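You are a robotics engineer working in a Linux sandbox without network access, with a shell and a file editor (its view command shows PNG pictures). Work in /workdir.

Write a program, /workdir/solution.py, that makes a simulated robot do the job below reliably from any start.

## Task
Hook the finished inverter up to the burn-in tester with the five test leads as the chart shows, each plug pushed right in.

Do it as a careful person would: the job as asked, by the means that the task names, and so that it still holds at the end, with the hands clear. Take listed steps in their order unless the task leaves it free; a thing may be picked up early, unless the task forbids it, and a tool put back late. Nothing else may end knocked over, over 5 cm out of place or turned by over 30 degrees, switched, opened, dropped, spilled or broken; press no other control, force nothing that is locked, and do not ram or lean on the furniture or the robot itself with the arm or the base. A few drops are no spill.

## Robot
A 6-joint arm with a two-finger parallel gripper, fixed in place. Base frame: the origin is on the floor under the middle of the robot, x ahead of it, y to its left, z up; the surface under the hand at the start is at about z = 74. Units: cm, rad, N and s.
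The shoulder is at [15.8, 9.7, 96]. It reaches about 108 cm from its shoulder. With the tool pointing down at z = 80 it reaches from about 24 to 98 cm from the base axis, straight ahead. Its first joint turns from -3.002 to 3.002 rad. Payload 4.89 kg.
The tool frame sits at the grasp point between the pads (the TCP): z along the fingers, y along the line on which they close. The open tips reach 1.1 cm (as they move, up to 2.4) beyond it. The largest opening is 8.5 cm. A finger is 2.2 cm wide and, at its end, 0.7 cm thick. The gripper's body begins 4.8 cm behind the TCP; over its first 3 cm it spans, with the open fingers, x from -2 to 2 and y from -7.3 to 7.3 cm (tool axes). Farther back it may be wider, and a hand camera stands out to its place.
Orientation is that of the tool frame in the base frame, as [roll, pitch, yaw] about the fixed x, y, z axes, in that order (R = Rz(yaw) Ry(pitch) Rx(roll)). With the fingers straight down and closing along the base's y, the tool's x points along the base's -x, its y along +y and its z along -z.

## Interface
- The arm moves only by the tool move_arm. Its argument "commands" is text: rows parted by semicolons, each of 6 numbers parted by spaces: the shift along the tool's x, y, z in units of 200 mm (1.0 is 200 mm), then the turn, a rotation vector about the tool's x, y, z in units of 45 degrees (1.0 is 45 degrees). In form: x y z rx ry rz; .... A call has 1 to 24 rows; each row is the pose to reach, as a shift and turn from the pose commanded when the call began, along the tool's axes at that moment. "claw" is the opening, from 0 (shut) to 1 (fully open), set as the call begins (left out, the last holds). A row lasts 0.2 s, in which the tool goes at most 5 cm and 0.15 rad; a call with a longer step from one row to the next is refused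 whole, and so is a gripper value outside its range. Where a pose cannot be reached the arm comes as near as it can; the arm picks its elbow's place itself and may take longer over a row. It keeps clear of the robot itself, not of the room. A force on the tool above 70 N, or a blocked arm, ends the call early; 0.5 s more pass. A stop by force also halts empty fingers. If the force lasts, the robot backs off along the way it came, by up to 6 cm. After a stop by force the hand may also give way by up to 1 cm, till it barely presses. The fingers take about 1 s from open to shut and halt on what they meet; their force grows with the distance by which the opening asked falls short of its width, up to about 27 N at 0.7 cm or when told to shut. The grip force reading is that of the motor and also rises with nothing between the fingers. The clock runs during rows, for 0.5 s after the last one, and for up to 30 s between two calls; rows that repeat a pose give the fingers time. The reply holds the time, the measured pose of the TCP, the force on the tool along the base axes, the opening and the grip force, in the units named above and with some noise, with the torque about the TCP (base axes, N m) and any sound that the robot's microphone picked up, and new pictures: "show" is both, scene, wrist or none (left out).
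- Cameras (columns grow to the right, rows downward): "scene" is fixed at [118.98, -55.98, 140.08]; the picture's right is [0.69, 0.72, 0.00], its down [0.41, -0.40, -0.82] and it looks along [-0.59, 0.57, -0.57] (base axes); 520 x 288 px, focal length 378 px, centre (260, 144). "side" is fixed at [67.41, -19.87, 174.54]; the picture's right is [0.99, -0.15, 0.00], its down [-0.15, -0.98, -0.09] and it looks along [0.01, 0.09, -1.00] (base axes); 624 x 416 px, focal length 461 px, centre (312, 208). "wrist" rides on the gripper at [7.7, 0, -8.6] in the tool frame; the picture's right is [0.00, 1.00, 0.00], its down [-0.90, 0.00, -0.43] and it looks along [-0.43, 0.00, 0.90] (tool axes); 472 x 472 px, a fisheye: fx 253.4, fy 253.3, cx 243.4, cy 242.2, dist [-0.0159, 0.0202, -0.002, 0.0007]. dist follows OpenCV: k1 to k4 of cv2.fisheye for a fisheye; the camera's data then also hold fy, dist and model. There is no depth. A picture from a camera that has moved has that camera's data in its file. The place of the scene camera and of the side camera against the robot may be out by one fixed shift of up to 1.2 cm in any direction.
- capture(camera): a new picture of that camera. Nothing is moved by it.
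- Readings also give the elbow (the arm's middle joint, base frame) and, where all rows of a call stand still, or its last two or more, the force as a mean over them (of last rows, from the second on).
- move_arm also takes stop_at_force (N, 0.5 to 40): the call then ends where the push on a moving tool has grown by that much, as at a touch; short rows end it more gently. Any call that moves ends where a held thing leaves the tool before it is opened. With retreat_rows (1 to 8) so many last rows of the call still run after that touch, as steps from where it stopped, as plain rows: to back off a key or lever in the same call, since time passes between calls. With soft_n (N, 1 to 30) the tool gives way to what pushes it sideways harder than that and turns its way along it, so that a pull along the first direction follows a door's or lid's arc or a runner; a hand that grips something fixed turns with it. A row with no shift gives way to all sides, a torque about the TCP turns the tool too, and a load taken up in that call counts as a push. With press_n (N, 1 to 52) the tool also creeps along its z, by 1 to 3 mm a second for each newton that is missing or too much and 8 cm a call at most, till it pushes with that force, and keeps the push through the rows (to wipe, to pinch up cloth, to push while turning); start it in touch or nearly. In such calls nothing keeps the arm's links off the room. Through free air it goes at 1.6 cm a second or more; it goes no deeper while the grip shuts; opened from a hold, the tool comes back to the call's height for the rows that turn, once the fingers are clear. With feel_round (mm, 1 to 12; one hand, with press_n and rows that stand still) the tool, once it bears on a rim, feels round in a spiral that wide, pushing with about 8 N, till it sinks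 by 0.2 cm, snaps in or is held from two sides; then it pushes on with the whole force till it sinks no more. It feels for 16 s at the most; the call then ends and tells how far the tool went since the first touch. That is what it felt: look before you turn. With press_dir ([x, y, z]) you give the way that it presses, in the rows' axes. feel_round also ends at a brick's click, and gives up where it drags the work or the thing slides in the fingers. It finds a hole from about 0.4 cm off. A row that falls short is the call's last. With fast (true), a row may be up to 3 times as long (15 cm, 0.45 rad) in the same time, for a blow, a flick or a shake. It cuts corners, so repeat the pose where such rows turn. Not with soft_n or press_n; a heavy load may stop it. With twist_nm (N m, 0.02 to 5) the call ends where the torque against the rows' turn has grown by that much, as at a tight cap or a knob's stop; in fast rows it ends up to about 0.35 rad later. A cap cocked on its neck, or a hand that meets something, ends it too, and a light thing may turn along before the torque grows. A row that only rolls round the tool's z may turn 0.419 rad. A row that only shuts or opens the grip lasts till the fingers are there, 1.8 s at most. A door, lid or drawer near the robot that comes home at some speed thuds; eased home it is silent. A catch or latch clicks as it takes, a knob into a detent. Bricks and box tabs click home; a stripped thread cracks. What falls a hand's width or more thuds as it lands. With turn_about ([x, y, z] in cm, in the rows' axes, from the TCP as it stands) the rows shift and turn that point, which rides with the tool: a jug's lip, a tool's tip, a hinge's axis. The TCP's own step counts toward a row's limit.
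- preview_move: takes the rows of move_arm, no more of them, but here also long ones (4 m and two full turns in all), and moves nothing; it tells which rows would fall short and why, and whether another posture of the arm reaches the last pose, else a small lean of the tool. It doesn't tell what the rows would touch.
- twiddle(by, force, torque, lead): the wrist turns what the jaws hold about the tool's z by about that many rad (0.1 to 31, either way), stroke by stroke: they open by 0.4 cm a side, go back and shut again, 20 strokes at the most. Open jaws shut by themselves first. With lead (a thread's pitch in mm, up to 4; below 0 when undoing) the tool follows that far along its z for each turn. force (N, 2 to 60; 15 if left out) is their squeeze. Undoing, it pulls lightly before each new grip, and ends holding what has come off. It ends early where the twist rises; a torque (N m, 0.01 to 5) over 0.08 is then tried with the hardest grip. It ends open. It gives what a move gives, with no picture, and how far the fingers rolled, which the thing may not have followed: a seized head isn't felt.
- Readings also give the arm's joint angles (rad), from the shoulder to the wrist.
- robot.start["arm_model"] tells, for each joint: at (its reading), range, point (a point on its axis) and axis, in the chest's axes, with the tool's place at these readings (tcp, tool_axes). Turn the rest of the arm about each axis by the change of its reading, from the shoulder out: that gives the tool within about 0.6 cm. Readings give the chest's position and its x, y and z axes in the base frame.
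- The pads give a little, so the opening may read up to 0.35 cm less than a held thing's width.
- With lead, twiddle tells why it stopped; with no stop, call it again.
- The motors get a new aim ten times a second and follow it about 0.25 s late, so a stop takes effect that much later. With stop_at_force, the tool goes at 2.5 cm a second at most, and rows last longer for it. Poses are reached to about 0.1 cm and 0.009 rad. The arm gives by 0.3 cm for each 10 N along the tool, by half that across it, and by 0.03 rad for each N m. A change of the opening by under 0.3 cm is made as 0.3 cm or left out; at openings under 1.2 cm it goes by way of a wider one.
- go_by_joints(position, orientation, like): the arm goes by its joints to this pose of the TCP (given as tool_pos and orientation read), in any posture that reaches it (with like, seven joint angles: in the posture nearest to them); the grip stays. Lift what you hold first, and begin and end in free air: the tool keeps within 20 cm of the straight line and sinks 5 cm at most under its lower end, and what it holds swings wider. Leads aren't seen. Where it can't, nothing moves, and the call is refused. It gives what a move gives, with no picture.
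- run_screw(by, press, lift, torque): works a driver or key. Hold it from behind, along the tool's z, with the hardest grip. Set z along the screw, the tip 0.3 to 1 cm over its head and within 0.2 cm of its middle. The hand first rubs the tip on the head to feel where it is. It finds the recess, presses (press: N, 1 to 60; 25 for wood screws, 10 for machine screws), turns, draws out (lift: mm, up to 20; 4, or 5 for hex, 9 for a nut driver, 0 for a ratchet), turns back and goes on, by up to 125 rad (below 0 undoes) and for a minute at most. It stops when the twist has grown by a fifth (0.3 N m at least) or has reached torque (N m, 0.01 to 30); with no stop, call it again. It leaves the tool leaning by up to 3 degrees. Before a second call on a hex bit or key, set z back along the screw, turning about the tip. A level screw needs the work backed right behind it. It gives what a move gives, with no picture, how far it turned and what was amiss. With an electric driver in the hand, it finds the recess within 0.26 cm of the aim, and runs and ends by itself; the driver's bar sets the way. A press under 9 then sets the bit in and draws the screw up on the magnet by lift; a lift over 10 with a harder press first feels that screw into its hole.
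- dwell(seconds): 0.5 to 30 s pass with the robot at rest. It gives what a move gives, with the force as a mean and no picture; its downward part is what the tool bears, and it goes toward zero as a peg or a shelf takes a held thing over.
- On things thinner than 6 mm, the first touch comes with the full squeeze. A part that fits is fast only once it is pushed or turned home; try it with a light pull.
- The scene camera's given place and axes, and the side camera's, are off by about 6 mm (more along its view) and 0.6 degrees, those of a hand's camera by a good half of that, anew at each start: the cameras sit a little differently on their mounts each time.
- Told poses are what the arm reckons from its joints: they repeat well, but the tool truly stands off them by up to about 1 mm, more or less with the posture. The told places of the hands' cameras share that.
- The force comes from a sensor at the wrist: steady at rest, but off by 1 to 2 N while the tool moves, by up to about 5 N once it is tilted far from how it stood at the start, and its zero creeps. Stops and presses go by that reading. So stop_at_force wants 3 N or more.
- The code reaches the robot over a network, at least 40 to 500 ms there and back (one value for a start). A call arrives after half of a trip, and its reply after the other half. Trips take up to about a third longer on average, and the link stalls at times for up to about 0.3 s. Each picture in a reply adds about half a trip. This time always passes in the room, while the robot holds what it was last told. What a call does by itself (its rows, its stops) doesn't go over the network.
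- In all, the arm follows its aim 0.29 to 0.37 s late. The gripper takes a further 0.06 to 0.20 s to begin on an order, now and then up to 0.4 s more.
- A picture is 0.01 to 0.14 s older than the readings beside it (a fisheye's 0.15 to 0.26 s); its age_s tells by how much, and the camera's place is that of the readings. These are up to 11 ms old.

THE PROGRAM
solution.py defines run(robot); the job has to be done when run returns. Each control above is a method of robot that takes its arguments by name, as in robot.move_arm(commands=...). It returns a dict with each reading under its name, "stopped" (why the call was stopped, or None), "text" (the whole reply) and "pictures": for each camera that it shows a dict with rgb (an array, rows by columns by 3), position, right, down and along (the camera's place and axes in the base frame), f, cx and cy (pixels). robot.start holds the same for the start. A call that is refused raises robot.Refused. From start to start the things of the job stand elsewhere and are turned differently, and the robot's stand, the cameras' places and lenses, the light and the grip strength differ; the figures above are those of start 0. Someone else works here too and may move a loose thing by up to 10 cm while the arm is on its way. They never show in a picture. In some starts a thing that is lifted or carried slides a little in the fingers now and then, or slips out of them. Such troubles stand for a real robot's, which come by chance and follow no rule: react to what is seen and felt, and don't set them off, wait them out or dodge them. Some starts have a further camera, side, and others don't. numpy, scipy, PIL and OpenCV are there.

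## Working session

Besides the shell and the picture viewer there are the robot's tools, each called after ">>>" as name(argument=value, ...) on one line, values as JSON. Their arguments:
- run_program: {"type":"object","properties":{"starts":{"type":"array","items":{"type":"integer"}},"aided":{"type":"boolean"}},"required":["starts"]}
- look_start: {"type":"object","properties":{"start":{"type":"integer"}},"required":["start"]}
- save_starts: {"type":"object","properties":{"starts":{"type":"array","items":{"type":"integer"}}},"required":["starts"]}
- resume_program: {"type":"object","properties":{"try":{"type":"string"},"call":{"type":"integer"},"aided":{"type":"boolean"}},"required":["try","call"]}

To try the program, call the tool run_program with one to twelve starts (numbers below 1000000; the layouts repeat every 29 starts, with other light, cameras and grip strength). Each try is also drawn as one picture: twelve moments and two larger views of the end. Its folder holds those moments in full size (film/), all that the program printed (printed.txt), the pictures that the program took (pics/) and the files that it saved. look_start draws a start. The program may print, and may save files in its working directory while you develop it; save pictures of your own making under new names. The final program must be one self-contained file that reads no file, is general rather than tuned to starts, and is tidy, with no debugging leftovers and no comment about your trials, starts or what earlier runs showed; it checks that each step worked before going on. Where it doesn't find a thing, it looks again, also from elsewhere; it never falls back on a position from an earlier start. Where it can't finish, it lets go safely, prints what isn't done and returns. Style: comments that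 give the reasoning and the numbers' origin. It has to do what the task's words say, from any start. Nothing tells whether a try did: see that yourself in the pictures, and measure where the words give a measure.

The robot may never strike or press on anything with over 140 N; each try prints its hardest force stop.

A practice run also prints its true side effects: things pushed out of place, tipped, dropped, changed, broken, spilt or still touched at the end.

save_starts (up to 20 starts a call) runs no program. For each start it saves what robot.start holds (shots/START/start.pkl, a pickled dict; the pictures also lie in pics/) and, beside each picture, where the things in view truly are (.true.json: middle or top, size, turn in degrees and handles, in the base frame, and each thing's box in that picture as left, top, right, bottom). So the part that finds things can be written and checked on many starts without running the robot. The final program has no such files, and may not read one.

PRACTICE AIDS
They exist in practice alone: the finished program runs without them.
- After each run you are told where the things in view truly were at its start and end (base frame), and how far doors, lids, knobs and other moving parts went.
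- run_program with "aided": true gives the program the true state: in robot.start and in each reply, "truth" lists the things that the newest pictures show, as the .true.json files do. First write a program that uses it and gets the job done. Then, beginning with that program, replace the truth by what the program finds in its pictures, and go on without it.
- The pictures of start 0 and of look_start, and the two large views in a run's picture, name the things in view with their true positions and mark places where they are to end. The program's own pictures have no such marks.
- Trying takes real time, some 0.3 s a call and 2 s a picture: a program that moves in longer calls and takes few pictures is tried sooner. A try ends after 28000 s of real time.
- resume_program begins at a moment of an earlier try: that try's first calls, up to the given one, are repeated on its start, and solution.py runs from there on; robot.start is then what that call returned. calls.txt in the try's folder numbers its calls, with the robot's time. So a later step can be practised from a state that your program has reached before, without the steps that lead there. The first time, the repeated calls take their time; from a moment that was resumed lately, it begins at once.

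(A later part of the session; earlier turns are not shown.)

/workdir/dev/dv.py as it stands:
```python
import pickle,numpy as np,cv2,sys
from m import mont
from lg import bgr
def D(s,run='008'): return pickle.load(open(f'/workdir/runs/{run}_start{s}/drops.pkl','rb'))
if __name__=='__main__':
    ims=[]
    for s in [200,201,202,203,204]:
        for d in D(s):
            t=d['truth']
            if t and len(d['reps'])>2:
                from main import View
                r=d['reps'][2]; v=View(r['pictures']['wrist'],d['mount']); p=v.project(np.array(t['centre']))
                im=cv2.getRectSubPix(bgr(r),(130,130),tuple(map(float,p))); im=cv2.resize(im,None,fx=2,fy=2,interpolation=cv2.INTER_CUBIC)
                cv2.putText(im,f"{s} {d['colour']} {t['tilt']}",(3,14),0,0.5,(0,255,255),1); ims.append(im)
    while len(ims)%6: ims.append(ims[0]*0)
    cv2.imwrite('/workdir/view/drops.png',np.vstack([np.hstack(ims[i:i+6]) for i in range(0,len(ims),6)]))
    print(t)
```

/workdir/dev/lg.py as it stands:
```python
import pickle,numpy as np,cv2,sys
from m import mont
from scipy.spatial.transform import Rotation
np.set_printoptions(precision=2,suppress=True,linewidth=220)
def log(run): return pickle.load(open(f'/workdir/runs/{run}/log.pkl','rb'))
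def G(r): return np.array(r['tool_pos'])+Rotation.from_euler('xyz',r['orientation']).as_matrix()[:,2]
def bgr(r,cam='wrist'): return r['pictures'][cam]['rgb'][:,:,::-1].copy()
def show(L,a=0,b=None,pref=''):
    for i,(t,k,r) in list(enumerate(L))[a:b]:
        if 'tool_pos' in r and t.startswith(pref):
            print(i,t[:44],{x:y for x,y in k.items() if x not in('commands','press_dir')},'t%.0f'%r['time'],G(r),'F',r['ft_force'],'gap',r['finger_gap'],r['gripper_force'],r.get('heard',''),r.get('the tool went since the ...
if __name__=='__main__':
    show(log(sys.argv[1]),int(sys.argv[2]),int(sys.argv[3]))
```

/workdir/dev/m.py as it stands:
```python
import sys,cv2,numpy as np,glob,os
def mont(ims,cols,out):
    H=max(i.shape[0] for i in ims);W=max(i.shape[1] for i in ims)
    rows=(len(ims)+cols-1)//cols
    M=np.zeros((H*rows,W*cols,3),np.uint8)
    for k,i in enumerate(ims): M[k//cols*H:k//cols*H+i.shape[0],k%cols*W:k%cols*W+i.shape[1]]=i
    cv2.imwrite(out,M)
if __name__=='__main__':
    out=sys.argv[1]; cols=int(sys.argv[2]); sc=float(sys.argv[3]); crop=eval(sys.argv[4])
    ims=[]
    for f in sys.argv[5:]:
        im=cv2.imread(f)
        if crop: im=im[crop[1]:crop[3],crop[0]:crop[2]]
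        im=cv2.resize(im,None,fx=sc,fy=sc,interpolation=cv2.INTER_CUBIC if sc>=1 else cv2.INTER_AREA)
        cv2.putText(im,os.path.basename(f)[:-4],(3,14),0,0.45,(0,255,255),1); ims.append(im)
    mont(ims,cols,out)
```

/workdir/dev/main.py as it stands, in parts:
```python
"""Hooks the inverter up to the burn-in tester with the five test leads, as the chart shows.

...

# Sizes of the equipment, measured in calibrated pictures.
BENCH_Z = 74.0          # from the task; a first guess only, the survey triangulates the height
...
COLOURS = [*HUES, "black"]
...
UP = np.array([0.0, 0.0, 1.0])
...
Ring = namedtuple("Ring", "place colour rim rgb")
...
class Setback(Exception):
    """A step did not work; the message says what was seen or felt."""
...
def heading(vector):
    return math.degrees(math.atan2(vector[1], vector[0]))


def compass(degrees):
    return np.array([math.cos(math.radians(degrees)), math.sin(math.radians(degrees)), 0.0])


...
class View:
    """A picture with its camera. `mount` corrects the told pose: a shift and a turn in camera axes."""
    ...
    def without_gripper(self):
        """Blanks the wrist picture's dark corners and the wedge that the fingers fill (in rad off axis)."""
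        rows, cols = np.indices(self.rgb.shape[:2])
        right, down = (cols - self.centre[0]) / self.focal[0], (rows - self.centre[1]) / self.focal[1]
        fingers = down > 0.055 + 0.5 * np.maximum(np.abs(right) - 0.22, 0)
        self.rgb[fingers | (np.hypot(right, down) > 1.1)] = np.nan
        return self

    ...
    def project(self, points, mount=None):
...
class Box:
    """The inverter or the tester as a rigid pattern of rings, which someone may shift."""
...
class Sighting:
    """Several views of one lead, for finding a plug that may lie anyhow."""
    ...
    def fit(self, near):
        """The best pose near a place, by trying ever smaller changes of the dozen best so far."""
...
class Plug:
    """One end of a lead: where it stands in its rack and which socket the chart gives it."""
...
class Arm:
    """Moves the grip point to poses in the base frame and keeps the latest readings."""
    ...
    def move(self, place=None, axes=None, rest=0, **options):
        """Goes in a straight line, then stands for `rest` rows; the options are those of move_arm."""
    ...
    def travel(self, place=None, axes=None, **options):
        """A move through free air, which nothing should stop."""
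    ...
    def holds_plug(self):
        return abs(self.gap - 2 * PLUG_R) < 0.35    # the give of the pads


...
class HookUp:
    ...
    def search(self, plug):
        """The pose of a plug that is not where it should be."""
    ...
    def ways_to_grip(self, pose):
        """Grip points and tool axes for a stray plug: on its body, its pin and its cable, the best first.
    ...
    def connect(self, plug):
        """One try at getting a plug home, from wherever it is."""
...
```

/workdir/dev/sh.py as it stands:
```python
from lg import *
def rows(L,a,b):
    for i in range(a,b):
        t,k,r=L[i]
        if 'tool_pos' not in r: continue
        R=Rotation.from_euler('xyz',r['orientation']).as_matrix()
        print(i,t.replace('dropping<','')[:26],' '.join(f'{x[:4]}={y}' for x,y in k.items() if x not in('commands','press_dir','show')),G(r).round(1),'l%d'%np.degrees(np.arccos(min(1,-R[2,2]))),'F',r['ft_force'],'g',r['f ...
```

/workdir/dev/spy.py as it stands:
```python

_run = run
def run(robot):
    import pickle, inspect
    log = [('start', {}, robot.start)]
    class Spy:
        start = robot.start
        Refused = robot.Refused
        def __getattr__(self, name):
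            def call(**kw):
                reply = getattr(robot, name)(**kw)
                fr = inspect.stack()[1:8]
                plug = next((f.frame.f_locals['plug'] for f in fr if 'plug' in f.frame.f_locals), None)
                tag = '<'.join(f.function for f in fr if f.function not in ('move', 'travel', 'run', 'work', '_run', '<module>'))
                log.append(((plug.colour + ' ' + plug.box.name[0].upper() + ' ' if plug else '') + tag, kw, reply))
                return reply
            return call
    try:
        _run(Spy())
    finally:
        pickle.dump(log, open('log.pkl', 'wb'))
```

```bash
cd /workdir/dev; cat > tw.py <<'EOF'
from main import *
from dv import D
import time
np.set_printoptions(precision=1,suppress=True,linewidth=200)
order=['green','blue','brown','black','red']
def job(d):
    j=HookUp.__new__(HookUp); j.centre=d['centre']; j.along=np.array([1.,0,0]); j.back=np.array([0,1.,0]); j.hues=d['hues']
    j.boxes=[Box(n,[Ring(p,c,1,0) for p,c in zip(*s)]) for n,s in zip(('inverter','tester'),d['sockets'])]
    sh=np.round((d['centre']-[71,5.2,0])/5)*5*[1,1,0]
    L=dict(red=(48.5,-14.8),black=(45.9,-12.1),brown=(48.5,-9.4),blue=(45.9,-6.7),green=(48.5,-4))
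    j.leads={}
    for c in order:
        t=[np.array([L[c][0],L[c][1],79.4])+sh,np.array([138-L[c][0],L[c][1],79.4])+sh]
        j.leads[c]=[Plug(c,t[k],t[1-k],j.boxes[k],j.boxes[k].colours.index(c)) for k in (0,1)]
        for p in j.leads[c]:
            if order.index(c)<order.index(d['colour']): p.home=True
            if order.index(c)<=order.index(d['colour']): p.tries=1
    j.arm=type('A',(),dict(camera=np.array([7.7,0,-9.6])))
    return j,sh
import main, builtins
for s,run in [(s,'009') for s in range(205,211)]:
    for d in D(s,run):
        j,sh=job(d)
        V=[View(r['pictures']['wrist'],d['mount']).without_gripper() for r in d['reps']]
        p=Sighting(V[6:],d['colour'],d['hues']).fit(np.array(d['truth']['centre']))
        if abs(p.axis[2])<0.14:
            lv=compass(heading(p.axis)); p=p._replace(top=p.middle-1.6*lv,axis=lv)
        ranks=[]
        def spy(w,key):
            ranks[:]=[(k,x[0]) for k,x in enumerate(w)]; ranks.sort(key=lambda r:r[1]); return builtins.sorted(w,key=key)
        main.sorted=spy; t=time.time(); W=j.ways_to_grip(p); del main.sorted
        print(s,d['colour'][:5].ljust(5),p.middle-sh,'tilt %d/%d pin %d cab %d sc %.2f'%(np.degrees(np.arccos(-p.axis[2])),d['truth']['tilt'],heading(p.axis),heading(p.cable),p.score),'|',' '.join('%s:%d%s/%d'%('BbPcC'[k],r[0],'' if r[1] else '*',np.degrees(np.arccos(-a[2,2]))) for (k,r),(_,a) in zip(ranks,W)))
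print(time.time()-t)
EOF
python tw.py
```

```text
205 green [90.7 -1.3 77.3] tilt 14/12 pin -111 cab -169 sc 0.26 | B:0/33 b:7*/27 C:29/13 c:34/27 P:63/22
205 blue  [45.6 -8.1 76.9] tilt 90/90 pin 81 cab -8 sc 0.50 | P:0/0 c:0/27 C:4/27 b:6/27 B:7/27
205 brown [ 90.  -11.6  77.8] tilt 56/62 pin 88 cab -172 sc 0.19 | c:0/11 C:0/9 b:6*/32 B:13/32 P:36/25
205 black [47.3 -3.8 76.9] tilt 90/90 pin -123 cab -33 sc 0.42 | b:0/0 P:0/0 c:0/0 C:0/0 B:0/13
205 red   [ 46.4 -17.3  76. ] tilt 47/52 pin -50 cab 30 sc 0.37 | b:0*/0 B:0/19 P:0/0 C:14/27 c:23/27
206 green [87.2  1.8 80.2] tilt 71/74 pin -59 cab -152 sc 0.53 | B:0*/13 b:0*/13 P:0/17 c:0/0 C:0/0
206 blue  [46.7 -3.2 76.9] tilt 90/90 pin -101 cab -11 sc 0.50 | B:0/13 b:0/0 P:0/0 c:0/0 C:0/0
206 brown [ 90.2 -11.3  77.6] tilt 62/64 pin 94 cab -168 sc 0.28 | c:0/1 C:0/0 P:9/28 B:10/28 b:23/20
206 black [ 45.1 -10.3  76.9] tilt 90/90 pin -100 cab -8 sc 0.47 | B:0*/27 b:0*/27 P:0/0 c:0/0 C:17/27
206 red   [ 81.7 -12.1  75.1] tilt 63/70 pin -106 cab 164 sc 0.43 | B:0*/13 b:0*/13 P:0/0 c:0/0 C:0/0
207 green [48.2 -2.1 77. ] tilt 26/31 pin 73 cab -6 sc 0.17 | B:0*/27 b:0*/13 C:32/19 c:39/13 P:60/27
207 blue  [45.7 -2.9 77.1] tilt 90/91 pin -93 cab -4 sc 0.48 | B:0/13 b:0/0 P:0/0 c:0/0 C:0/0
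207 brown [ 90.4 -10.7  77.6] tilt 64/70 pin 101 cab -161 sc 0.22 | B:0/27 c:0/3 C:0/1 b:7/27 P:10/14
207 black [ 45.5 -10.   76.9] tilt 90/90 pin -96 cab -5 sc 0.46 | B:0*/27 b:0*/27 P:0/13 c:0/0 C:19/19
207 red   [ 46.7 -17.8  76. ] tilt 52/57 pin -48 cab 33 sc 0.37 | b:0*/0 B:0/19 P:0/0 C:11/27 c:17/27
208 green [48.4 -3.9 77.7] tilt 2/1 pin -15 cab 0 sc 0.20 | B:0*/0 b:0*/0 c:0/0 C:0/0 P:79/0
208 blue  [92.4 -2.3 76.8] tilt 90/91 pin -76 cab -165 sc 0.53 | P:0/11 c:0/5 C:0/3 b:5/21 B:7/9
208 brown [88.1 -1.3 77.3] tilt 16/11 pin -48 cab -144 sc 0.20 | c:0/27 C:0/0 B:10/26 b:11/26 P:24/13
208 black [48.4 -6.  76.8] tilt 90/88 pin -122 cab -31 sc 0.46 | B:0/0 b:0/0 P:0/0 c:5/19 C:5/27
208 red   [ 84.  -10.4  75. ] tilt 80/75 pin -124 cab 149 sc 0.40 | B:0/19 b:0/0 P:0/0 c:0/0 C:0/0
209 green [48.6 -2.1 76.9] tilt 90/91 pin -84 cab 5 sc 0.33 | b:0/19 P:0/13 B:5/19 c:23/27 C:24/13
209 blue  [92.6 -4.9 76.9] tilt 90/90 pin -87 cab -177 sc 0.49 | B:0*/27 b:0*/27 P:0/13 c:0/0 C:6/19
209 brown [51.6 -2.8 76.8] tilt 33/38 pin -109 cab -21 sc 0.23 | B:0*/0 b:0*/0 c:0/0 C:0/0 P:52/13/workdir/dev/tw.py:32: RuntimeWarning: invalid value encountered in arccos
  print(s,d['colour'][:5].ljust(5),p.middle-sh,'tilt %d/%d pin %d cab %d sc %.2f'%(np.degrees(np.arccos(-p.axis[2])),d['truth']['tilt'],heading(p.axis),heading(p.cable),p.score),'|',' '.join('%s:%d%s/%d'%('BbPcC'[k],r[0],'' if r[1] else '*',np.degrees(np.arccos(-a[2,2]))) for (k,r),(_,a) in zip(ranks,W)))
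Traceback (most recent call last):
  File "/workdir/dev/tw.py", line 32, in <module>
    print(s,d['colour'][:5].ljust(5),p.middle-sh,'tilt %d/%d pin %d cab %d sc %.2f'%(np.degrees(np.arccos(-p.axis[2])),d['truth']['tilt'],heading(p.axis),heading(p.cable),p.score),'|',' '.join('%s:%d%s/%d'%('BbPcC'[k],r[0],'' if r[1] else '*',np.degrees(np.arccos(-a[2,2]))) for (k,r),(_,a) in zip(ranks,W)))
                                                                                                                                                                                        ~~~~~~~~^^^^^^^^^^^^^^^^^^^^^^^^^^^^^^^^^^^^^^^^^^^^^^^^^^^^^^^^^^^^^^^^^^^^^^^^^^^^^^^^^^^^^^^^^^^^^^^^^^^^^^^^^^^^^^^^^^^
  File "/workdir/dev/tw.py", line 32, in <genexpr>
    print(s,d['colour'][:5].ljust(5),p.middle-sh,'tilt %d/%d pin %d cab %d sc %.2f'%(np.degrees(np.arccos(-p.axis[2])),d['truth']['tilt'],heading(p.axis),heading(p.cable),p.score),'|',' '.join('%s:%d%s/%d'%('BbPcC'[k],r[0],'' if r[1] else '*',np.degrees(np.arccos(-a[2,2]))) for (k,r),(_,a) in zip(ranks,W)))
                                                                                                                                                                                                 ~~~~~~~~~~~~^~~~~~~~~~~~~~~~~~~~~~~~~~~~~~~~~~~~~~~~~~~~~~~~~~~~~~~~~~~~~~~~~~~~~
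ValueError: cannot convert float NaN to integer
```

```bash
cd /workdir/dev; cat > force.py <<'EOF'

_plain = run
class _Done(BaseException): pass
def run(robot):
    seed = int(abs(robot.start['pictures']['scene']['position'][0]) * 1000)
    rng = np.random.default_rng(seed)
    saved = draw, travel, search, connect = HookUp.draw_out, Arm.travel, HookUp.search, HookUp.connect
    plan = {(c, ['inverter', 'tester'][rng.integers(2)]): rng.uniform(0, 1) ** 1.5 * 2 for c in rng.choice(COLOURS, NDROPS, replace=False)}
    state = dict(phase=None, extra=0)
    dropped = []
    def draw_out(self, plug, pose):
        state.update(phase=plan.pop((plug.colour, plug.box.name), None), count=0)
        if state['phase'] is not None: dropped.append(plug)
        return draw(self, plug, pose)
    def dropping(self, place=None, axes=None, **kw):
        if state['phase'] is not None and self.holds_plug():
            state['count'] += 1
            f = state['phase'] - (state['count'] - 2)
            if f < 1:
                state['phase'] = None; p0, R0 = self.aim
                R = R0 if axes is None else R0 @ Rotation.from_rotvec(f * Rotation.from_matrix(R0.T @ axes).as_rotvec()).as_matrix()
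                travel(self, p0 + f * (np.array(place) - p0), R)
                self.move(claw=0.22, rest=2); self.move(claw=0)
                raise Setback('FORCED DROP')
        travel(self, place, axes, **kw)
    def searching(self, plug):
        p = search(self, plug)
        print(' found', (p.middle - self.centre + [71, 5.2, 79.2]).round(1), 'tilt %d pin %d sc %.2f' % (np.degrees(np.arccos(-p.axis[2])), heading(p.axis), p.score))
        return p
    def connecting(self, plug):
        state['extra'] += plug.tries > 1
        if state['extra'] > EXTRA: print('GAVE UP'); raise _Done
        connect(self, plug)
        if plug.tries > 1: print(' HOME', plug.tries)
        if not plan and all(p.home for p in dropped): print('ALL RECOVERED'); raise _Done
    HookUp.draw_out, Arm.travel, HookUp.search, HookUp.connect = draw_out, dropping, searching, connecting
    try: _plain(robot)
    except _Done: pass
    finally: HookUp.draw_out, Arm.travel, HookUp.search, HookUp.connect = saved
NDROPS, EXTRA = 2, 6
EOF
cat main.py force.py spy.py > ../solution.py
```

```text
(no output)
```

>>> run_program(starts=[213,214,215,216,217,218], aided=true)

```text
start 213: the program ran to its end; ended at 652 s after 288 calls; force stops 1, the hardest at 70 N; side effects: bt black tester plug is still touched; bt black lead is still touched; picture: runs/014_start213/film.png
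truly, at the start (base frame, cm): red test lead middle [74.0, -4.7, 75.1]; red plug middle [53.5, -4.8, 76.9], turned 0.0 degrees; red plug middle [94.5, -4.8, 76.9], turned 180.0 degrees; black test lead middle [74.0, -2.0, 75.0]; black plug middle [50.9, -2.1, 76.9], turned 0.0 degrees; black plug middle [97.1, -2.1, 76.9], turned 180.0 degrees; brown test lead middle [74.0, 0.7, 75.1]; brown plug middle [53.5, 0.6, 76.9], turned 0.0 degrees; brown plug middle [94.5, 0.6, 76.9], turned 180.0 degrees; blue test lead middle [74.0, 3.4, 75.0]; blue plug middle [50.9, 3.3, 76.9], turned 0.0 degrees; blue plug middle [97.1, 3.3, 76.9], turned 180.0 degrees; green test lead middle [74.0, 6.1, 75.1]; green plug middle [53.5, 6.0, 76.9], turned 0.0 degrees; green plug middle [94.5, 6.0, 76.9], turned 180.0 degrees
truly, at the end (base frame, cm): red test lead middle [74.0, -4.7, 75.1]; red plug middle [53.5, -4.8, 76.9], turned 0.0 degrees; red plug middle [94.5, -4.8, 76.9], turned 180.0 degrees; black test lead middle [73.7, 7.2, 78.6]; black plug middle [57.1, 13.6, 79.9], turned -55.0 degrees; black plug middle [85.0, 17.0, 86.4], turned -114.0 degrees; brown test lead middle [75.8, 6.1, 76.7]; brown plug middle [61.3, 13.6, 79.9], turned -66.0 degrees; brown plug middle [90.2, 13.6, 79.9], turned -118.0 degrees; blue test lead middle [73.3, 3.1, 76.7]; blue plug middle [65.5, 13.6, 79.9], turned -70.0 degrees; blue plug middle [84.8, 13.6, 79.9], turned -114.0 degrees; green test lead middle [74.4, 5.1, 76.3]; green plug middle [69.7, 13.6, 79.9], turned -73.0 degrees; green plug middle [79.5, 13.6, 79.9], turned -107.0 degrees; burn-in tester middle [87.5, 16.6, 76.6], turned 0.0 degrees
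The brown lead's plug for the tester: FORCED DROP.
 found [87.3 -2.1 77. ] tilt 90 pin -55 sc 0.31
The brown lead's plug for the tester: it lay awkwardly and is first laid on its box.
 found [85.3  8.9 79.9] tilt 90 pin -16 sc 0.50
 HOME 3
The black lead's plug for the tester: FORCED DROP.
 found [77.8  8.9 79.7] tilt 90 pin -26 sc 0.51
The black lead's plug for the tester: it does not sit in its socket.
 found [79.7  9.9 79.9] tilt 90 pin -55 sc 0.45
The black lead's plug for the tester: it lay awkwardly and is first laid on its box.
 found [79.1  9.2 79.7] tilt 90 pin -45 sc 0.49
The black lead's plug for the tester: it lay awkwardly and is first laid on its box.
 found [78.7  8.  79.8] tilt 98 pin -37 sc 0.64
The black lead's plug for the tester: it lay awkwardly and is first laid on its box.
GAVE UP

start 214: the program ran to its end; ended at 491 s after 254 calls; force stops 0; side effects: none; picture: runs/014_start214/film.png
truly, at the start (base frame, cm): red test lead middle [74.0, -14.7, 75.1]; red plug middle [53.5, -14.8, 76.9], turned 0.0 degrees; red plug middle [94.5, -14.8, 76.9], turned 180.0 degrees; black test lead middle [74.0, -11.9, 75.0]; black plug middle [50.9, -12.1, 76.9], turned 0.0 degrees; black plug middle [97.1, -12.1, 76.9], turned 180.0 degrees; brown test lead middle [74.0, -9.3, 75.1]; brown plug middle [53.5, -9.4, 76.9], turned 0.0 degrees; brown plug middle [94.5, -9.4, 76.9], turned 180.0 degrees; blue test lead middle [74.0, -6.5, 75.0]; blue plug middle [50.9, -6.7, 76.9], turned 0.0 degrees; blue plug middle [97.1, -6.7, 76.9], turned -180.0 degrees; green test lead middle [74.0, -3.9, 75.1]; green plug middle [53.5, -4.0, 76.9], turned 0.0 degrees; green plug middle [94.5, -4.0, 76.9], turned 180.0 degrees; hook-up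 chart middle [74.0, 24.1, 87.3], turned 0.0 degrees
truly, at the end (base frame, cm): red test lead middle [74.0, -14.7, 75.1]; red plug middle [53.5, -14.8, 76.9], turned 0.0 degrees; red plug middle [94.5, -14.8, 76.9], turned 180.0 degrees; black test lead middle [69.4, -2.6, 78.5]; black plug middle [57.1, 3.6, 79.9], turned -67.0 degrees; black plug middle [84.8, 9.8, 79.9], turned -144.0 degrees; brown test lead middle [75.8, -4.1, 76.9]; brown plug middle [61.3, 3.6, 79.9], turned -67.0 degrees; brown plug middle [90.2, 3.6, 79.9], turned -112.0 degrees; blue test lead middle [75.2, -6.8, 76.4]; blue plug middle [65.5, 3.6, 79.9], turned -69.0 degrees; blue plug middle [84.8, 3.6, 80.0], turned -105.0 degrees; green test lead middle [74.3, -4.9, 76.4]; green plug middle [69.7, 3.6, 79.9], turned -72.0 degrees; green plug middle [79.5, 3.6, 79.9], turned -109.0 degrees; finished inverter middle [60.5, 6.6, 76.6], turned 0.0 degrees
The blue lead's plug for the tester: FORCED DROP.
 found [92.8 -2.7 76.9] tilt 90 pin -78 sc 0.55
The blue lead's plug for the tester: the arm was stopped on its way: stopped in row 3: the held thing left the tool; the commanded pose is now the measured one.
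 found [92.8 -2.5 76.8] tilt 90 pin -76 sc 0.58
The blue lead's plug for the tester: the arm was stopped on its way: stopped in row 3: the held thing left the tool; the commanded pose is now the measured one.
 found [92.7 -2.4 76.9] tilt 90 pin -77 sc 0.53
The blue lead's plug for the tester: it lay awkwardly and is first laid on its box.
 found [79.6  7.8 79.9] tilt 90 pin -1 sc 0.62
 HOME 5
The black lead's plug for the inverter: FORCED DROP.
 found [50.8  1.  79.9] tilt 90 pin -166 sc 0.23
 HOME 2
ALL RECOVERED

start 215: the program ran to its end; ended at 559 s after 303 calls; force stops 0; side effects: none; picture: runs/014_start215/film.png
truly, at the start (base frame, cm): red test lead middle [74.0, -19.7, 75.1]; red plug middle [53.5, -19.8, 76.9], turned 0.0 degrees; red plug middle [94.5, -19.8, 76.9], turned 180.0 degrees; black test lead middle [74.0, -16.9, 75.0]; black plug middle [50.9, -17.1, 76.9], turned 0.0 degrees; black plug middle [97.1, -17.1, 76.9], turned 180.0 degrees; brown test lead middle [74.0, -14.3, 75.1]; brown plug middle [53.5, -14.4, 76.9], turned 0.0 degrees; brown plug middle [94.5, -14.4, 76.9], turned 180.0 degrees; blue test lead middle [74.0, -11.5, 75.0]; blue plug middle [50.9, -11.7, 76.9], turned 0.0 degrees; blue plug middle [97.1, -11.7, 76.9], turned -180.0 degrees; green test lead middle [74.0, -8.9, 75.1]; green plug middle [53.5, -9.0, 76.9], turned 0.0 degrees; green plug middle [94.5, -9.0, 76.9], turned 180.0 degrees; finished inverter middle [60.5, 1.6, 76.6], turned 0.0 degrees
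truly, at the end (base frame, cm): red test lead middle [67.1, -4.9, 78.3]; red plug middle [52.9, -1.4, 79.9], turned -68.0 degrees; red plug middle [81.2, 5.2, 79.8], turned 146.0 degrees; black test lead middle [71.2, -7.7, 77.7]; black plug middle [57.1, -1.4, 79.9], turned -65.0 degrees; black plug middle [84.8, 4.8, 79.9], turned -145.0 degrees; brown test lead middle [75.9, -9.0, 76.9]; brown plug middle [61.3, -1.4, 79.9], turned -68.0 degrees; brown plug middle [90.2, -1.4, 79.9], turned -108.0 degrees; blue test lead middle [74.7, -11.2, 76.1]; blue plug middle [65.5, -1.4, 79.9], turned -61.0 degrees; blue plug middle [84.8, -1.4, 79.9], turned -112.0 degrees; green test lead middle [74.2, -11.1, 76.9]; green plug middle [69.7, -1.4, 79.9], turned -83.0 degrees; green plug middle [79.5, -1.4, 79.9], turned -90.0 degrees; burn-in tester middle [87.5, 1.6, 76.6], turned 0.0 degrees
The green lead's plug for the inverter: FORCED DROP.
 found [48.7 -5.9 77.6] tilt 61 pin 92 sc 0.36
The green lead's plug for the inverter: it lay awkwardly and is first laid on its box.
 found [64.7  8.4 80.3] tilt 71 pin 55 sc 0.48
 HOME 3
The red lead's plug for the tester: FORCED DROP.
 found [82.1  5.9 82.3] tilt 20 pin 168 sc 0.43
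The red lead's plug for the tester: the fingers shut to 0.0 cm, not on the plug.
The red lead's plug for the tester: it was not found.
The red lead's plug for the tester: it was not found.
The red lead's plug for the tester: it was not found.
GAVE UP

start 216: the program ran to its end; ended at 599 s after 293 calls; force stops 1, the hardest at 70 N; side effects: none; picture: runs/014_start216/film.png
truly, at the start (base frame, cm): red test lead middle [74.0, -9.7, 75.1]; red plug middle [53.5, -9.8, 76.9], turned 0.0 degrees; red plug middle [94.5, -9.8, 76.9], turned 180.0 degrees; black test lead middle [74.0, -6.9, 75.0]; black plug middle [50.9, -7.1, 76.9], turned 0.0 degrees; black plug middle [97.1, -7.1, 76.9], turned 180.0 degrees; brown test lead middle [74.0, -4.3, 75.1]; brown plug middle [53.5, -4.4, 76.9], turned 0.0 degrees; brown plug middle [94.5, -4.4, 76.9], turned 180.0 degrees; blue test lead middle [74.0, -1.5, 75.0]; blue plug middle [50.9, -1.7, 76.9], turned 0.0 degrees; blue plug middle [97.1, -1.7, 76.9], turned -180.0 degrees; green test lead middle [74.0, 1.1, 75.1]; green plug middle [53.5, 1.0, 76.9], turned 0.0 degrees; green plug middle [94.5, 1.0, 76.9], turned 180.0 degrees; finished inverter middle [60.5, 11.6, 76.6], turned 0.0 degrees
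truly, at the end (base frame, cm): red test lead middle [64.9, 3.7, 78.4]; red plug middle [52.9, 8.6, 79.9], turned -68.0 degrees; red plug middle [78.3, 15.3, 79.8], turned -126.0 degrees; black test lead middle [72.6, 2.8, 77.6]; black plug middle [57.1, 8.6, 79.9], turned -54.0 degrees; black plug middle [84.8, 14.8, 79.9], turned -156.0 degrees; brown test lead middle [75.6, 1.0, 76.8]; brown plug middle [61.3, 8.6, 79.9], turned -67.0 degrees; brown plug middle [90.2, 8.6, 79.9], turned -114.0 degrees; blue test lead middle [71.3, -0.9, 76.7]; blue plug middle [65.5, 8.6, 79.9], turned -72.0 degrees; blue plug middle [84.8, 8.6, 79.9], turned -112.0 degrees; green test lead middle [73.9, 0.5, 76.4]; green plug middle [69.7, 8.6, 79.9], turned -67.0 degrees; green plug middle [79.5, 8.6, 79.9], turned -109.0 degrees; burn-in tester middle [87.5, 11.6, 76.6], turned 0.0 degrees
The green lead's plug for the inverter: FORCED DROP.
 found [52.1  3.7 80.3] tilt 73 pin -119 sc 0.51
 HOME 2
The red lead's plug for the tester: FORCED DROP.
 found [80.4  6.9 80. ] tilt 90 pin 132 sc 0.55
The red lead's plug for the tester: it lay awkwardly and is first laid on its box.
 found [74.3  7.6 80. ] tilt 78 pin 160 sc 0.59
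The red lead's plug for the tester: it lay awkwardly and is first laid on its box.
 found [75.5 11.7 79.9] tilt 98 pin 146 sc 0.19
The red lead's plug for the tester: it lay awkwardly and is first laid on its box.
 found [74.4  8.3 79.9] tilt 98 pin 148 sc 0.39
The red lead's plug for the tester: it lay awkwardly and is first laid on its box.
 found [74.4  7.4 80. ] tilt 90 pin 152 sc 0.56
The red lead's plug for the tester: it lay awkwardly and is first laid on its box.
GAVE UP

start 217: the program ran to its end; ended at 320 s after 176 calls; force stops 0; side effects: none; picture: runs/014_start217/film.png
truly, at the start (base frame, cm): red test lead middle [69.0, -9.7, 75.1]; red plug middle [48.5, -9.8, 76.9], turned 0.0 degrees; red plug middle [89.5, -9.8, 76.9], turned 180.0 degrees; black test lead middle [69.0, -7.0, 75.0]; black plug middle [45.9, -7.1, 76.9], turned 0.0 degrees; black plug middle [92.1, -7.1, 76.9], turned 180.0 degrees; brown test lead middle [69.0, -4.3, 75.1]; brown plug middle [48.5, -4.4, 76.9], turned 0.0 degrees; brown plug middle [89.5, -4.4, 76.9], turned 180.0 degrees; blue test lead middle [69.0, -1.6, 75.0]; blue plug middle [45.9, -1.7, 76.9], turned 0.0 degrees; blue plug middle [92.1, -1.7, 76.9], turned 180.0 degrees; green test lead middle [69.0, 1.1, 75.1]; green plug middle [48.5, 1.0, 76.9], turned 0.0 degrees; green plug middle [89.5, 1.0, 76.9], turned 180.0 degrees; finished inverter middle [55.5, 11.6, 76.6], turned 0.0 degrees
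truly, at the end (base frame, cm): red test lead middle [69.0, -9.7, 75.1]; red plug middle [48.5, -9.8, 76.9], turned 0.0 degrees; red plug middle [89.5, -9.8, 76.9], turned 180.0 degrees; black test lead middle [68.5, 3.4, 77.9]; black plug middle [52.1, 8.6, 79.9], turned -16.0 degrees; black plug middle [79.8, 14.8, 79.9], turned -145.0 degrees; brown test lead middle [70.6, 0.9, 76.9]; brown plug middle [56.3, 8.6, 79.9], turned -72.0 degrees; brown plug middle [85.2, 8.6, 79.9], turned -113.0 degrees; blue test lead middle [68.0, -1.9, 76.9]; blue plug middle [60.5, 8.6, 79.9], turned -69.0 degrees; blue plug middle [79.8, 8.6, 79.9], turned -108.0 degrees; green test lead middle [69.3, 0.0, 76.4]; green plug middle [64.7, 8.6, 79.9], turned -71.0 degrees; green plug middle [74.5, 8.6, 79.9], turned -110.0 degrees; finished inverter middle [55.5, 11.6, 76.6], turned 0.0 degrees
The brown lead's plug for the inverter: FORCED DROP.
 found [56.7  8.4 80. ] tilt 90 pin -139 sc 0.54
 HOME 2
The black lead's plug for the inverter: FORCED DROP.
 found [47.7 -8.6 76.8] tilt 90 pin -91 sc 0.58
 HOME 2
ALL RECOVERED

start 218: the program ran to its end; ended at 581 s after 285 calls; force stops 1, the hardest at 70 N; side effects: none; picture: runs/014_start218/film.png
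truly, at the start (base frame, cm): red test lead middle [79.0, -9.7, 75.1]; red plug middle [58.5, -9.8, 76.9], turned 0.0 degrees; red plug middle [99.5, -9.8, 76.9], turned 180.0 degrees; black test lead middle [79.0, -6.9, 75.0]; black plug middle [55.9, -7.1, 76.9], turned 0.0 degrees; black plug middle [102.1, -7.1, 76.9], turned 180.0 degrees; brown test lead middle [79.0, -4.3, 75.1]; brown plug middle [58.5, -4.4, 76.9], turned 0.0 degrees; brown plug middle [99.5, -4.4, 76.9], turned 180.0 degrees; blue test lead middle [79.0, -1.5, 75.0]; blue plug middle [55.9, -1.7, 76.9], turned 0.0 degrees; blue plug middle [102.1, -1.7, 76.9], turned -180.0 degrees; green test lead middle [79.0, 1.1, 75.1]; green plug middle [58.5, 1.0, 76.9], turned 0.0 degrees; green plug middle [99.5, 1.0, 76.9], turned 180.0 degrees
truly, at the end (base frame, cm): red test lead middle [72.5, 4.3, 77.4]; red plug middle [57.9, 8.6, 79.9], turned -27.0 degrees; red plug middle [84.5, 14.8, 79.9], turned -145.0 degrees; black test lead middle [78.0, 2.6, 77.6]; black plug middle [62.1, 8.6, 79.9], turned -52.0 degrees; black plug middle [89.8, 14.8, 79.9], turned -143.0 degrees; brown test lead middle [80.7, 1.0, 76.8]; brown plug middle [66.3, 8.6, 79.9], turned -67.0 degrees; brown plug middle [95.2, 8.6, 79.9], turned -112.0 degrees; blue test lead middle [77.2, -0.8, 76.8]; blue plug middle [70.5, 8.6, 79.9], turned -33.0 degrees; blue plug middle [89.8, 8.6, 79.9], turned -111.0 degrees; green test lead middle [79.3, 0.2, 76.4]; green plug middle [74.7, 8.6, 79.9], turned -71.0 degrees; green plug middle [84.5, 8.6, 79.9], turned -108.0 degrees; finished inverter middle [65.5, 11.6, 76.6], turned 0.0 degrees
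The blue lead's plug for the inverter: FORCED DROP.
 found [47.  -2.9 76.9] tilt 90 pin -102 sc 0.49
The blue lead's plug for the inverter: the arm was stopped on its way: stopped in row 3: the held thing left the tool; the commanded pose is now the measured one.
 found [46.7 -2.  77.3] tilt 12 pin 46 sc 0.25
The blue lead's plug for the inverter: the fingers could not get hold of it.
 found [45. -2. 77.] tilt 28 pin 30 sc 0.24
The blue lead's plug for the inverter: it lay awkwardly and is first laid on its box.
 found [61.6  8.5 79.8] tilt 90 pin -167 sc 0.52
 HOME 5
The red lead's plug for the inverter: FORCED DROP.
 found [52.2 -4.1 75.1] tilt 123 pin -130 sc 0.33
The red lead's plug for the inverter: it lay awkwardly and is first laid on its box.
 found [48.3  8.  79.8] tilt 90 pin -140 sc 0.57
 HOME 3
ALL RECOVERED
```

```bash
cd /workdir/dev; python - <<'EOF'
from sh import *
for s in (213,216,218):
    L=log(f'014_start{s}')
    for i,(t,k,r) in enumerate(L):
        F=np.linalg.norm(r.get('ft_force',[0]))
        if (r.get('stopped') and 'force' in r['stopped'] and 'stop_at_force' not in k) or '70' in str(r.get('stopped')):
            print(s,i,r['stopped']); rows(L,i-3,i+3)
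EOF
grep -n -i "force" /workdir/runs/014_start216/calls.txt | head -5; head -5 /workdir/runs/014_start216/calls.txt
```

```text
213 282 stopped in row 1: the force on the tool passed its limit at 70 N (the readings are from after the stop); the commanded pose is now the measured one
279 black T look<look_at<views  [82.5 15.6 86.9] l22 F [-0.4, -0.6, 0.4] g 2.94 0.0  
280 black T pick_up<stand_in_s claw=0.35 [83.  18.2 87.4] l14 F [-0.4, -0.4, -0.1] g 2.94 0.1  
281 black T pick_up<stand_in_s stop=4 [83.  18.2 80.7] l14 F [-1.1, -0.4, 3.5] g 2.94 0.1  
282 black T shut_on<pick_up<st claw=0 [82.9 18.2 80.8] l14 F [-0.1, -0.2, 0.4] g 1.27 35.8  1: the force on the tool 
283 black T pick_up<stand_in_s  [83.1 18.2 87.5] l14 F [-0.2, -0.8, -0.3] g 1.27 36.4  
284 black T rise_to<lay_aside<  [83.1 18.2 87.5] l14 F [-0.2, -0.7, -0.4] g 1.27 35.9  
216 245 stopped in row 1: the force on the tool passed its limit at 70 N (the readings are from after the stop); the commanded pose is now the measured one
242 red T look<look_at<views_r  [79.9 14.6 87.1] l18 F [-0.4, -0.7, 0.9] g 2.91 0.1  
243 red T pick_up<stand_in_soc claw=0.35 [81.1 16.2 87.6] l19 F [-1.6, 0.2, 1.7] g 2.91 0.1  
244 red T pick_up<stand_in_soc stop=4 [81.  16.3 80.9] l19 F [-1.6, 0.6, 4.8] g 2.94 0.8  
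245 red T shut_on<pick_up<stan claw=0 [81.1 16.2 81. ] l19 F [-0.4, 0.0, 1.7] g 1.27 26.6  1: the force on the tool 
246 red T pick_up<stand_in_soc  [81.  16.2 87.7] l19 F [-1.3, 0.3, 0.1] g 1.27 26.7  
247 red T rise_to<lay_aside<co  [81.  16.2 87.7] l19 F [-1.6, 0.1, 0.3] g 1.27 26.7  
218 278 stopped in row 1: the force on the tool passed its limit at 70 N (the readings are from after the stop); the commanded pose is now the measured one
275 red I look<look_at<views_r  [60.5 11.8 87.6] l4 F [0.0, 0.4, 0.0] g 3.01 0.1  
276 red I pick_up<stand_in_soc claw=0.35 [59.1 13.6 87.6] l28 F [1.1, 2.5, 1.1] g 3.01 0.0  
277 red I pick_up<stand_in_soc stop=4 [59.  13.6 80.9] l28 F [0.1, 2.4, 3.6] g 3.01 0.0  
278 red I shut_on<pick_up<stan claw=0 [59.1 13.6 81. ] l28 F [0.8, 3.1, 2.2] g 1.27 33.5  1: the force on the tool 
279 red I pick_up<stand_in_soc  [59.  13.5 87.6] l28 F [0.6, 2.5, 1.1] g 1.27 33.7  
280 red I look<hover<push_in<s  [57.5  7.6 88.2] l61 F [-1.7, -3.4, -0.4] g 1.27 34.4  
1 0.2 s capture
2 2.5 s move_arm
3 6.0 s move_arm
4 7.6 s move_arm
5 9.9 s move_arm
```

```bash
cd /workdir/dev; ls /workdir/runs/014_start216/film | head -20; python - <<'EOF'
from sh import *
L=log('014_start213')
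idx=[i for i,(t,k,r) in enumerate(L) if t.startswith('black T') and 'views_round' not in t and 'look_at' not in t]
for i in idx[:36]: rows(L,i,i+1)
EOF
```

```text
00_0s.png
01_18s.png
02_55s.png
03_77s.png
04_105s.png
05_135s.png
06_193s.png
07_243s.png
08_307s.png
09_384s.png
10_535s.png
11_599s.png
148 black T rise_to<sight_in_r  [90.2 13.4 87.3] l20 F [-0.2, -0.2, 0.1] g 3.01 0.1  
149 black T look<sight_in_rack claw=0.35 [98.9 -2.2 87.3] l19 F [-0.3, 0.0, 0.5] g 3.01 0.0  
150 black T draw_out<draw_out< claw=0.35 [97.  -2.3 82.2] l20 F [-0.1, -0.4, 0.7] g 3.01 0.1  
151 black T draw_out<draw_out< stop=6 [97.  -2.2 78.1] l19 F [-0.3, -0.3, 0.7] g 3.01 0.1  
152 black T shut_on<draw_out<d claw=0 [97.  -2.2 78. ] l19 F [-0.6, -0.2, 0.7] g 1.27 35.8  
153 black T draw_out<draw_out<  [96.9 -2.2 80.4] l19 F [-0.1, -0.2, -0.1] g 1.24 16.2  
154 black T draw_out<draw_out<  [97.  -2.1 80.5] l19 F [-0.4, -0.2, -0.3] g 1.24 35.5  
155 black T draw_out<draw_out< claw=0.22 [97.  -2.1 80.5] l19 F [-0.2, -0.4, -0.1] g 1.83 0.2  
156 black T draw_out<draw_out< claw=0 [97.  -2.1 80.5] l19 F [-0.7, -0.4, 0.0] g 1.24 35.2  
157 black T rise_to<lay_aside<  [97.  -2.1 87.3] l19 F [-0.6, -0.2, -0.3] g 1.24 35.9  
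158 black T lay_aside<connect_  [85.  17.9 87.3] l0 F [-0.1, -0.4, -0.2] g 1.24 35.9  
159 black T let_go<connect_lea stop=4 [85.  17.9 83.4] l0 F [0.0, -0.1, 0.2] g 1.24 36.1  2: the force on the tool 
160 black T let_go<connect_lea claw=0.35 [85.  18.  83.4] l0 F [-0.4, 0.0, 0.2] g 3.04 0.1  
161 black T let_go<connect_lea  [84.9 18.  87.4] l0 F [-0.5, 0.1, -0.4] g 3.04 0.0  
174 black T pick_up<stand_in_s claw=0.35 [81.7 19.2 87.4] l28 F [-0.6, -0.3, 0.3] g 3.04 0.0  
175 black T pick_up<stand_in_s stop=4 [81.7 19.2 80.8] l28 F [-0.4, -0.5, 1.2] g 3.04 0.1  2: the force on the tool 
176 black T pick_up<stand_in_s  [81.8 19.2 81. ] l28 F [-0.3, -0.5, 0.6] g 3.04 0.0  
177 black T shut_on<pick_up<st claw=0 [81.8 19.2 81. ] l28 F [-0.2, -1.0, 0.5] g 1.27 35.7  
178 black T pick_up<stand_in_s  [81.8 19.1 87.4] l28 F [-0.4, -0.4, 0.2] g 1.27 35.9  
179 black T look<hover<push_in  [85.4 18.4 88.1] l61 F [0.6, -1.1, -0.7] g 1.27 35.9  
180 black T push_in<stand_in_s  [85.4 18.4 84.9] l61 F [0.9, -0.7, -0.2] g 1.27 36.1  
181 black T push_in<stand_in_s stop=4 [85.3 18.4 82.9] l61 F [0.0, -0.7, 3.2] g 1.27 35.8  
182 black T press_down<push_in pres=14 feel=4 [85.3 18.4 82.1] l62 F [1.2, -0.1, 0.6] g 1.27 35.8  10: it sank and bears aga
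183 black T push_in<stand_in_s claw=0.35 [85.3 18.4 82.1] l62 F [0.9, -0.5, -0.2] g 3.04 0.0  
184 black T rise_to<push_in<st  [85.3 18.4 87.5] l62 F [0.5, -1.1, -0.6] g 3.04 0.0  
190 black T draw_out<draw_out< claw=0.35 [84.8 19.7 86.2] l19 F [-0.4, -0.7, 0.3] g 3.04 0.1  
191 black T draw_out<draw_out< stop=6 [84.8 19.7 82. ] l19 F [-0.4, -0.4, 2.0] g 3.04 0.7  
192 black T shut_on<draw_out<d claw=0 [84.8 19.7 81.9] l20 F [-0.2, -1.1, 0.6] g 1.27 36.6  
193 black T draw_out<draw_out<  [84.8 19.7 84.3] l19 F [-0.9, -0.7, 0.2] g 1.27 10.5  
194 black T draw_out<draw_out<  [79.8 19.7 87.4] l20 F [0.3, -0.8, 0.0] g 1.27 35.3  
195 black T look<hover<push_in  [84.8 19.6 87.4] l20 F [-0.3, -0.5, -0.2] g 1.27 35.4  
196 black T push_in<connect<co  [84.9 19.6 84.8] l20 F [-1.3, -0.4, 12.4] g 1.27 35.7  
197 black T push_in<connect<co stop=4 [84.9 19.6 84.8] l20 F [0.5, 0.2, 1.4] g 1.27 35.6  1: the force on the tool 
198 black T press_down<push_in pres=30 feel=4 [85.2 19.3 84.2] l20 F [1.5, 3.2, 6.3] g 1.24 36.3  
199 black T rise_to<push_in<co  [85.1 19.1 87. ] l20 F [-0.5, -0.3, 0.0] g 1.24 36.2  
200 black T look<hover<push_in  [84.9 19.7 87.5] l20 F [-0.5, -0.7, 0.0] g 1.24 35.4  
```

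View /workdir/runs/014_start216/film.png

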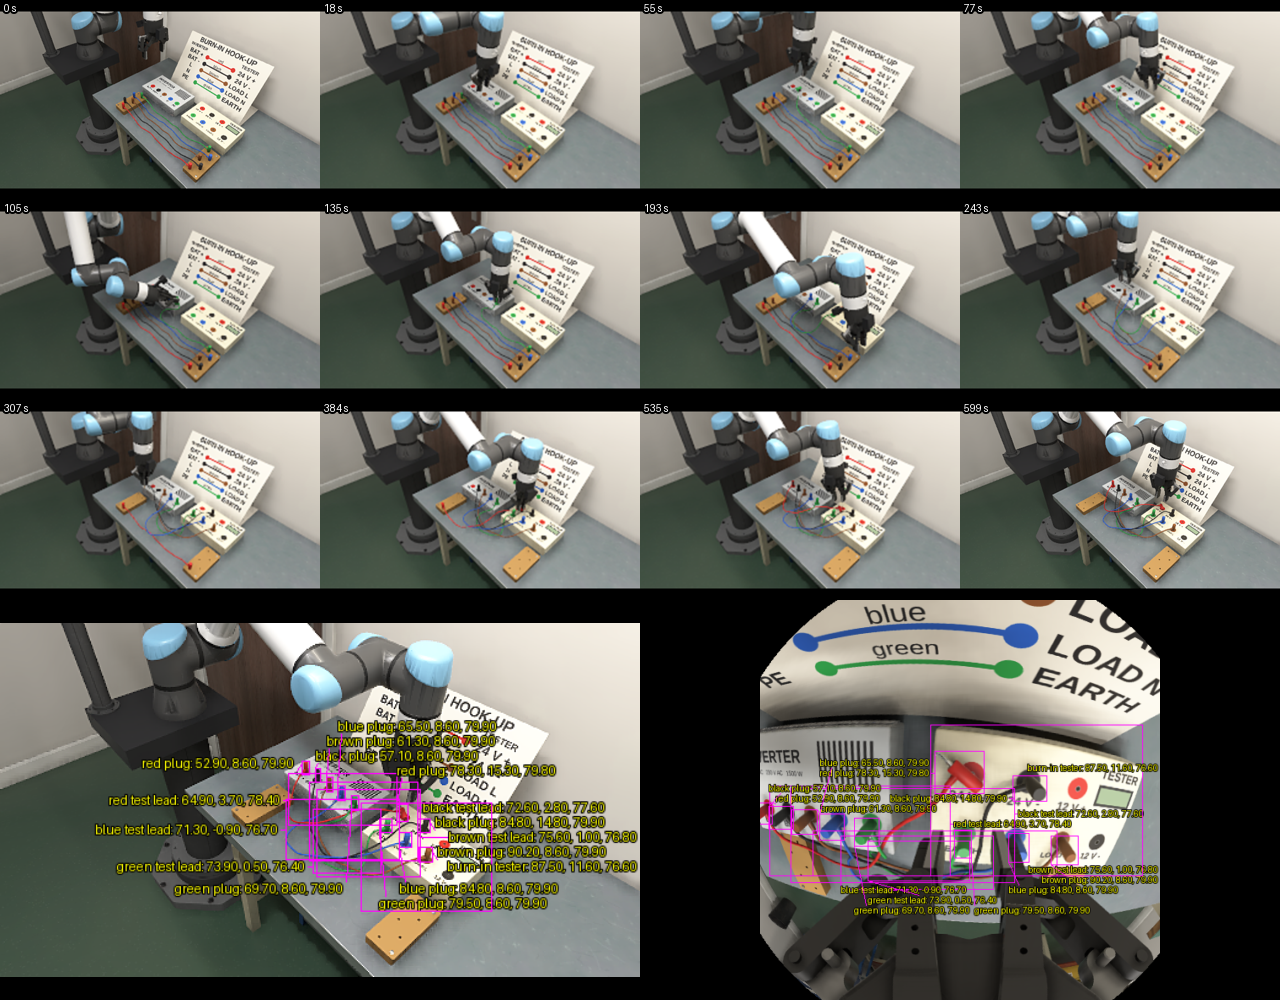

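```bash
cd /workdir/dev; python - <<'EOF'
from sh import *
from main import View
L=log('014_start213')
ims=[]
for i in (186,187,188,189,195,200):
    r=L[i][2]; v=View(r['pictures']['wrist'],np.zeros(6))
    p=v.project(np.array([84.8,19.8,81.0 if i<190 else 84]))
    im=cv2.getRectSubPix(bgr(r),(140,140),tuple(map(float,p))); ims.append(cv2.resize(im,None,fx=2.5,fy=2.5,interpolation=cv2.INTER_CUBIC))
    print(i,[(t['centre'],t['tilt'],t['yaw']) for t in r['truth'] if t['name']=='black plug' and t['centre'][0]>70],G(r))
mont(ims,3,'/workdir/view/a.png')
rows(L,200,216)
EOF
```

```text
186 [([84.8, 19.7, 80.3], 1, -153.0)] [75.17  9.89 87.35]
187 [([84.8, 19.7, 80.3], 1, -153.0)] [83.9   4.86 87.26]
188 [([84.8, 19.7, 80.3], 1, -153.0)] [92.35  9.66 86.98]
189 [([84.8, 19.7, 80.3], 1, -153.0)] [83.62 17.38 86.7 ]
195 [([85.0, 19.5, 84.3], 8, 176.0)] [84.8  19.63 87.44]
200 [([85.1, 19.1, 84.8], 24, -169.0)] [84.88 19.68 87.45]
200 black T look<hover<push_in  [84.9 19.7 87.5] l20 F [-0.5, -0.7, 0.0] g 1.24 35.4  
201 black T push_in<connect<co  [84.9 19.7 84.2] l20 F [-0.3, 0.0, 0.4] g 1.24 35.5  
202 black T push_in<connect<co stop=4 [84.8 19.7 84.1] l20 F [-0.5, -0.1, 0.0] g 1.24 36.4  1: the force on the tool 
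203 black T press_down<push_in pres=30 feel=8 [84.5 20.2 80.8] l17 F [-2.4, -0.2, 3.5] g 1.24 35.7  10: it sank and bears aga
204 black T press_down<push_in pres=40 [84.5 20.2 80.8] l17 F [-9.1, -4.4, 39.8] g 1.24 35.4  
205 black T push_in<connect<co claw=0.35 [84.5 20.2 80.8] l17 F [-0.6, -0.7, 0.4] g 2.91 0.0  
206 black T rise_to<push_in<co  [84.5 20.1 85.3] l17 F [-0.7, -0.3, -0.3] g 2.91 0.1  
207 black T press_on_top<conne claw=0 [84.9 19.7 87.4] l0 F [-0.3, -0.2, 0.1] g 0.0 26.1  
208 black T press_on_top<conne stop=4 [84.8 19.7 83.1] l0 F [-0.2, -0.1, 0.3] g 0.0 25.8  
209 black T rise_to<press_on_t  [84.9 19.6 87.5] l0 F [-0.3, 0.0, -0.4] g 0.0 26.1  
210 black T let_go<connect_lea claw=0.35 [84.8 19.6 87.4] l0 F [-0.3, 0.2, -0.6] g 3.01 0.1  
211 black T let_go<connect_lea  [84.8 19.6 87.4] l0 F [-0.2, -0.1, -0.4] g 3.01 0.0  
212 black T rise_to<views_roun claw=0.35 [84.8 19.6 87.4] l0 F [-0.6, 0.1, -0.4] g 3.01 0.2  
213 look<look_at<views_round<s  [61.9 -6.4 95.1] l7 F [0.1, -0.3, -0.6] g 3.01 0.1  
214 look<look_at<views_round<s  [61.4  7.1 95.4] l5 F [0.1, -0.3, -0.3] g 3.01 0.0  
215 look<look_at<views_round<s  [73.8  6.  95.3] l10 F [-0.3, -0.3, 0.1] g 3.01 0.0  
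```

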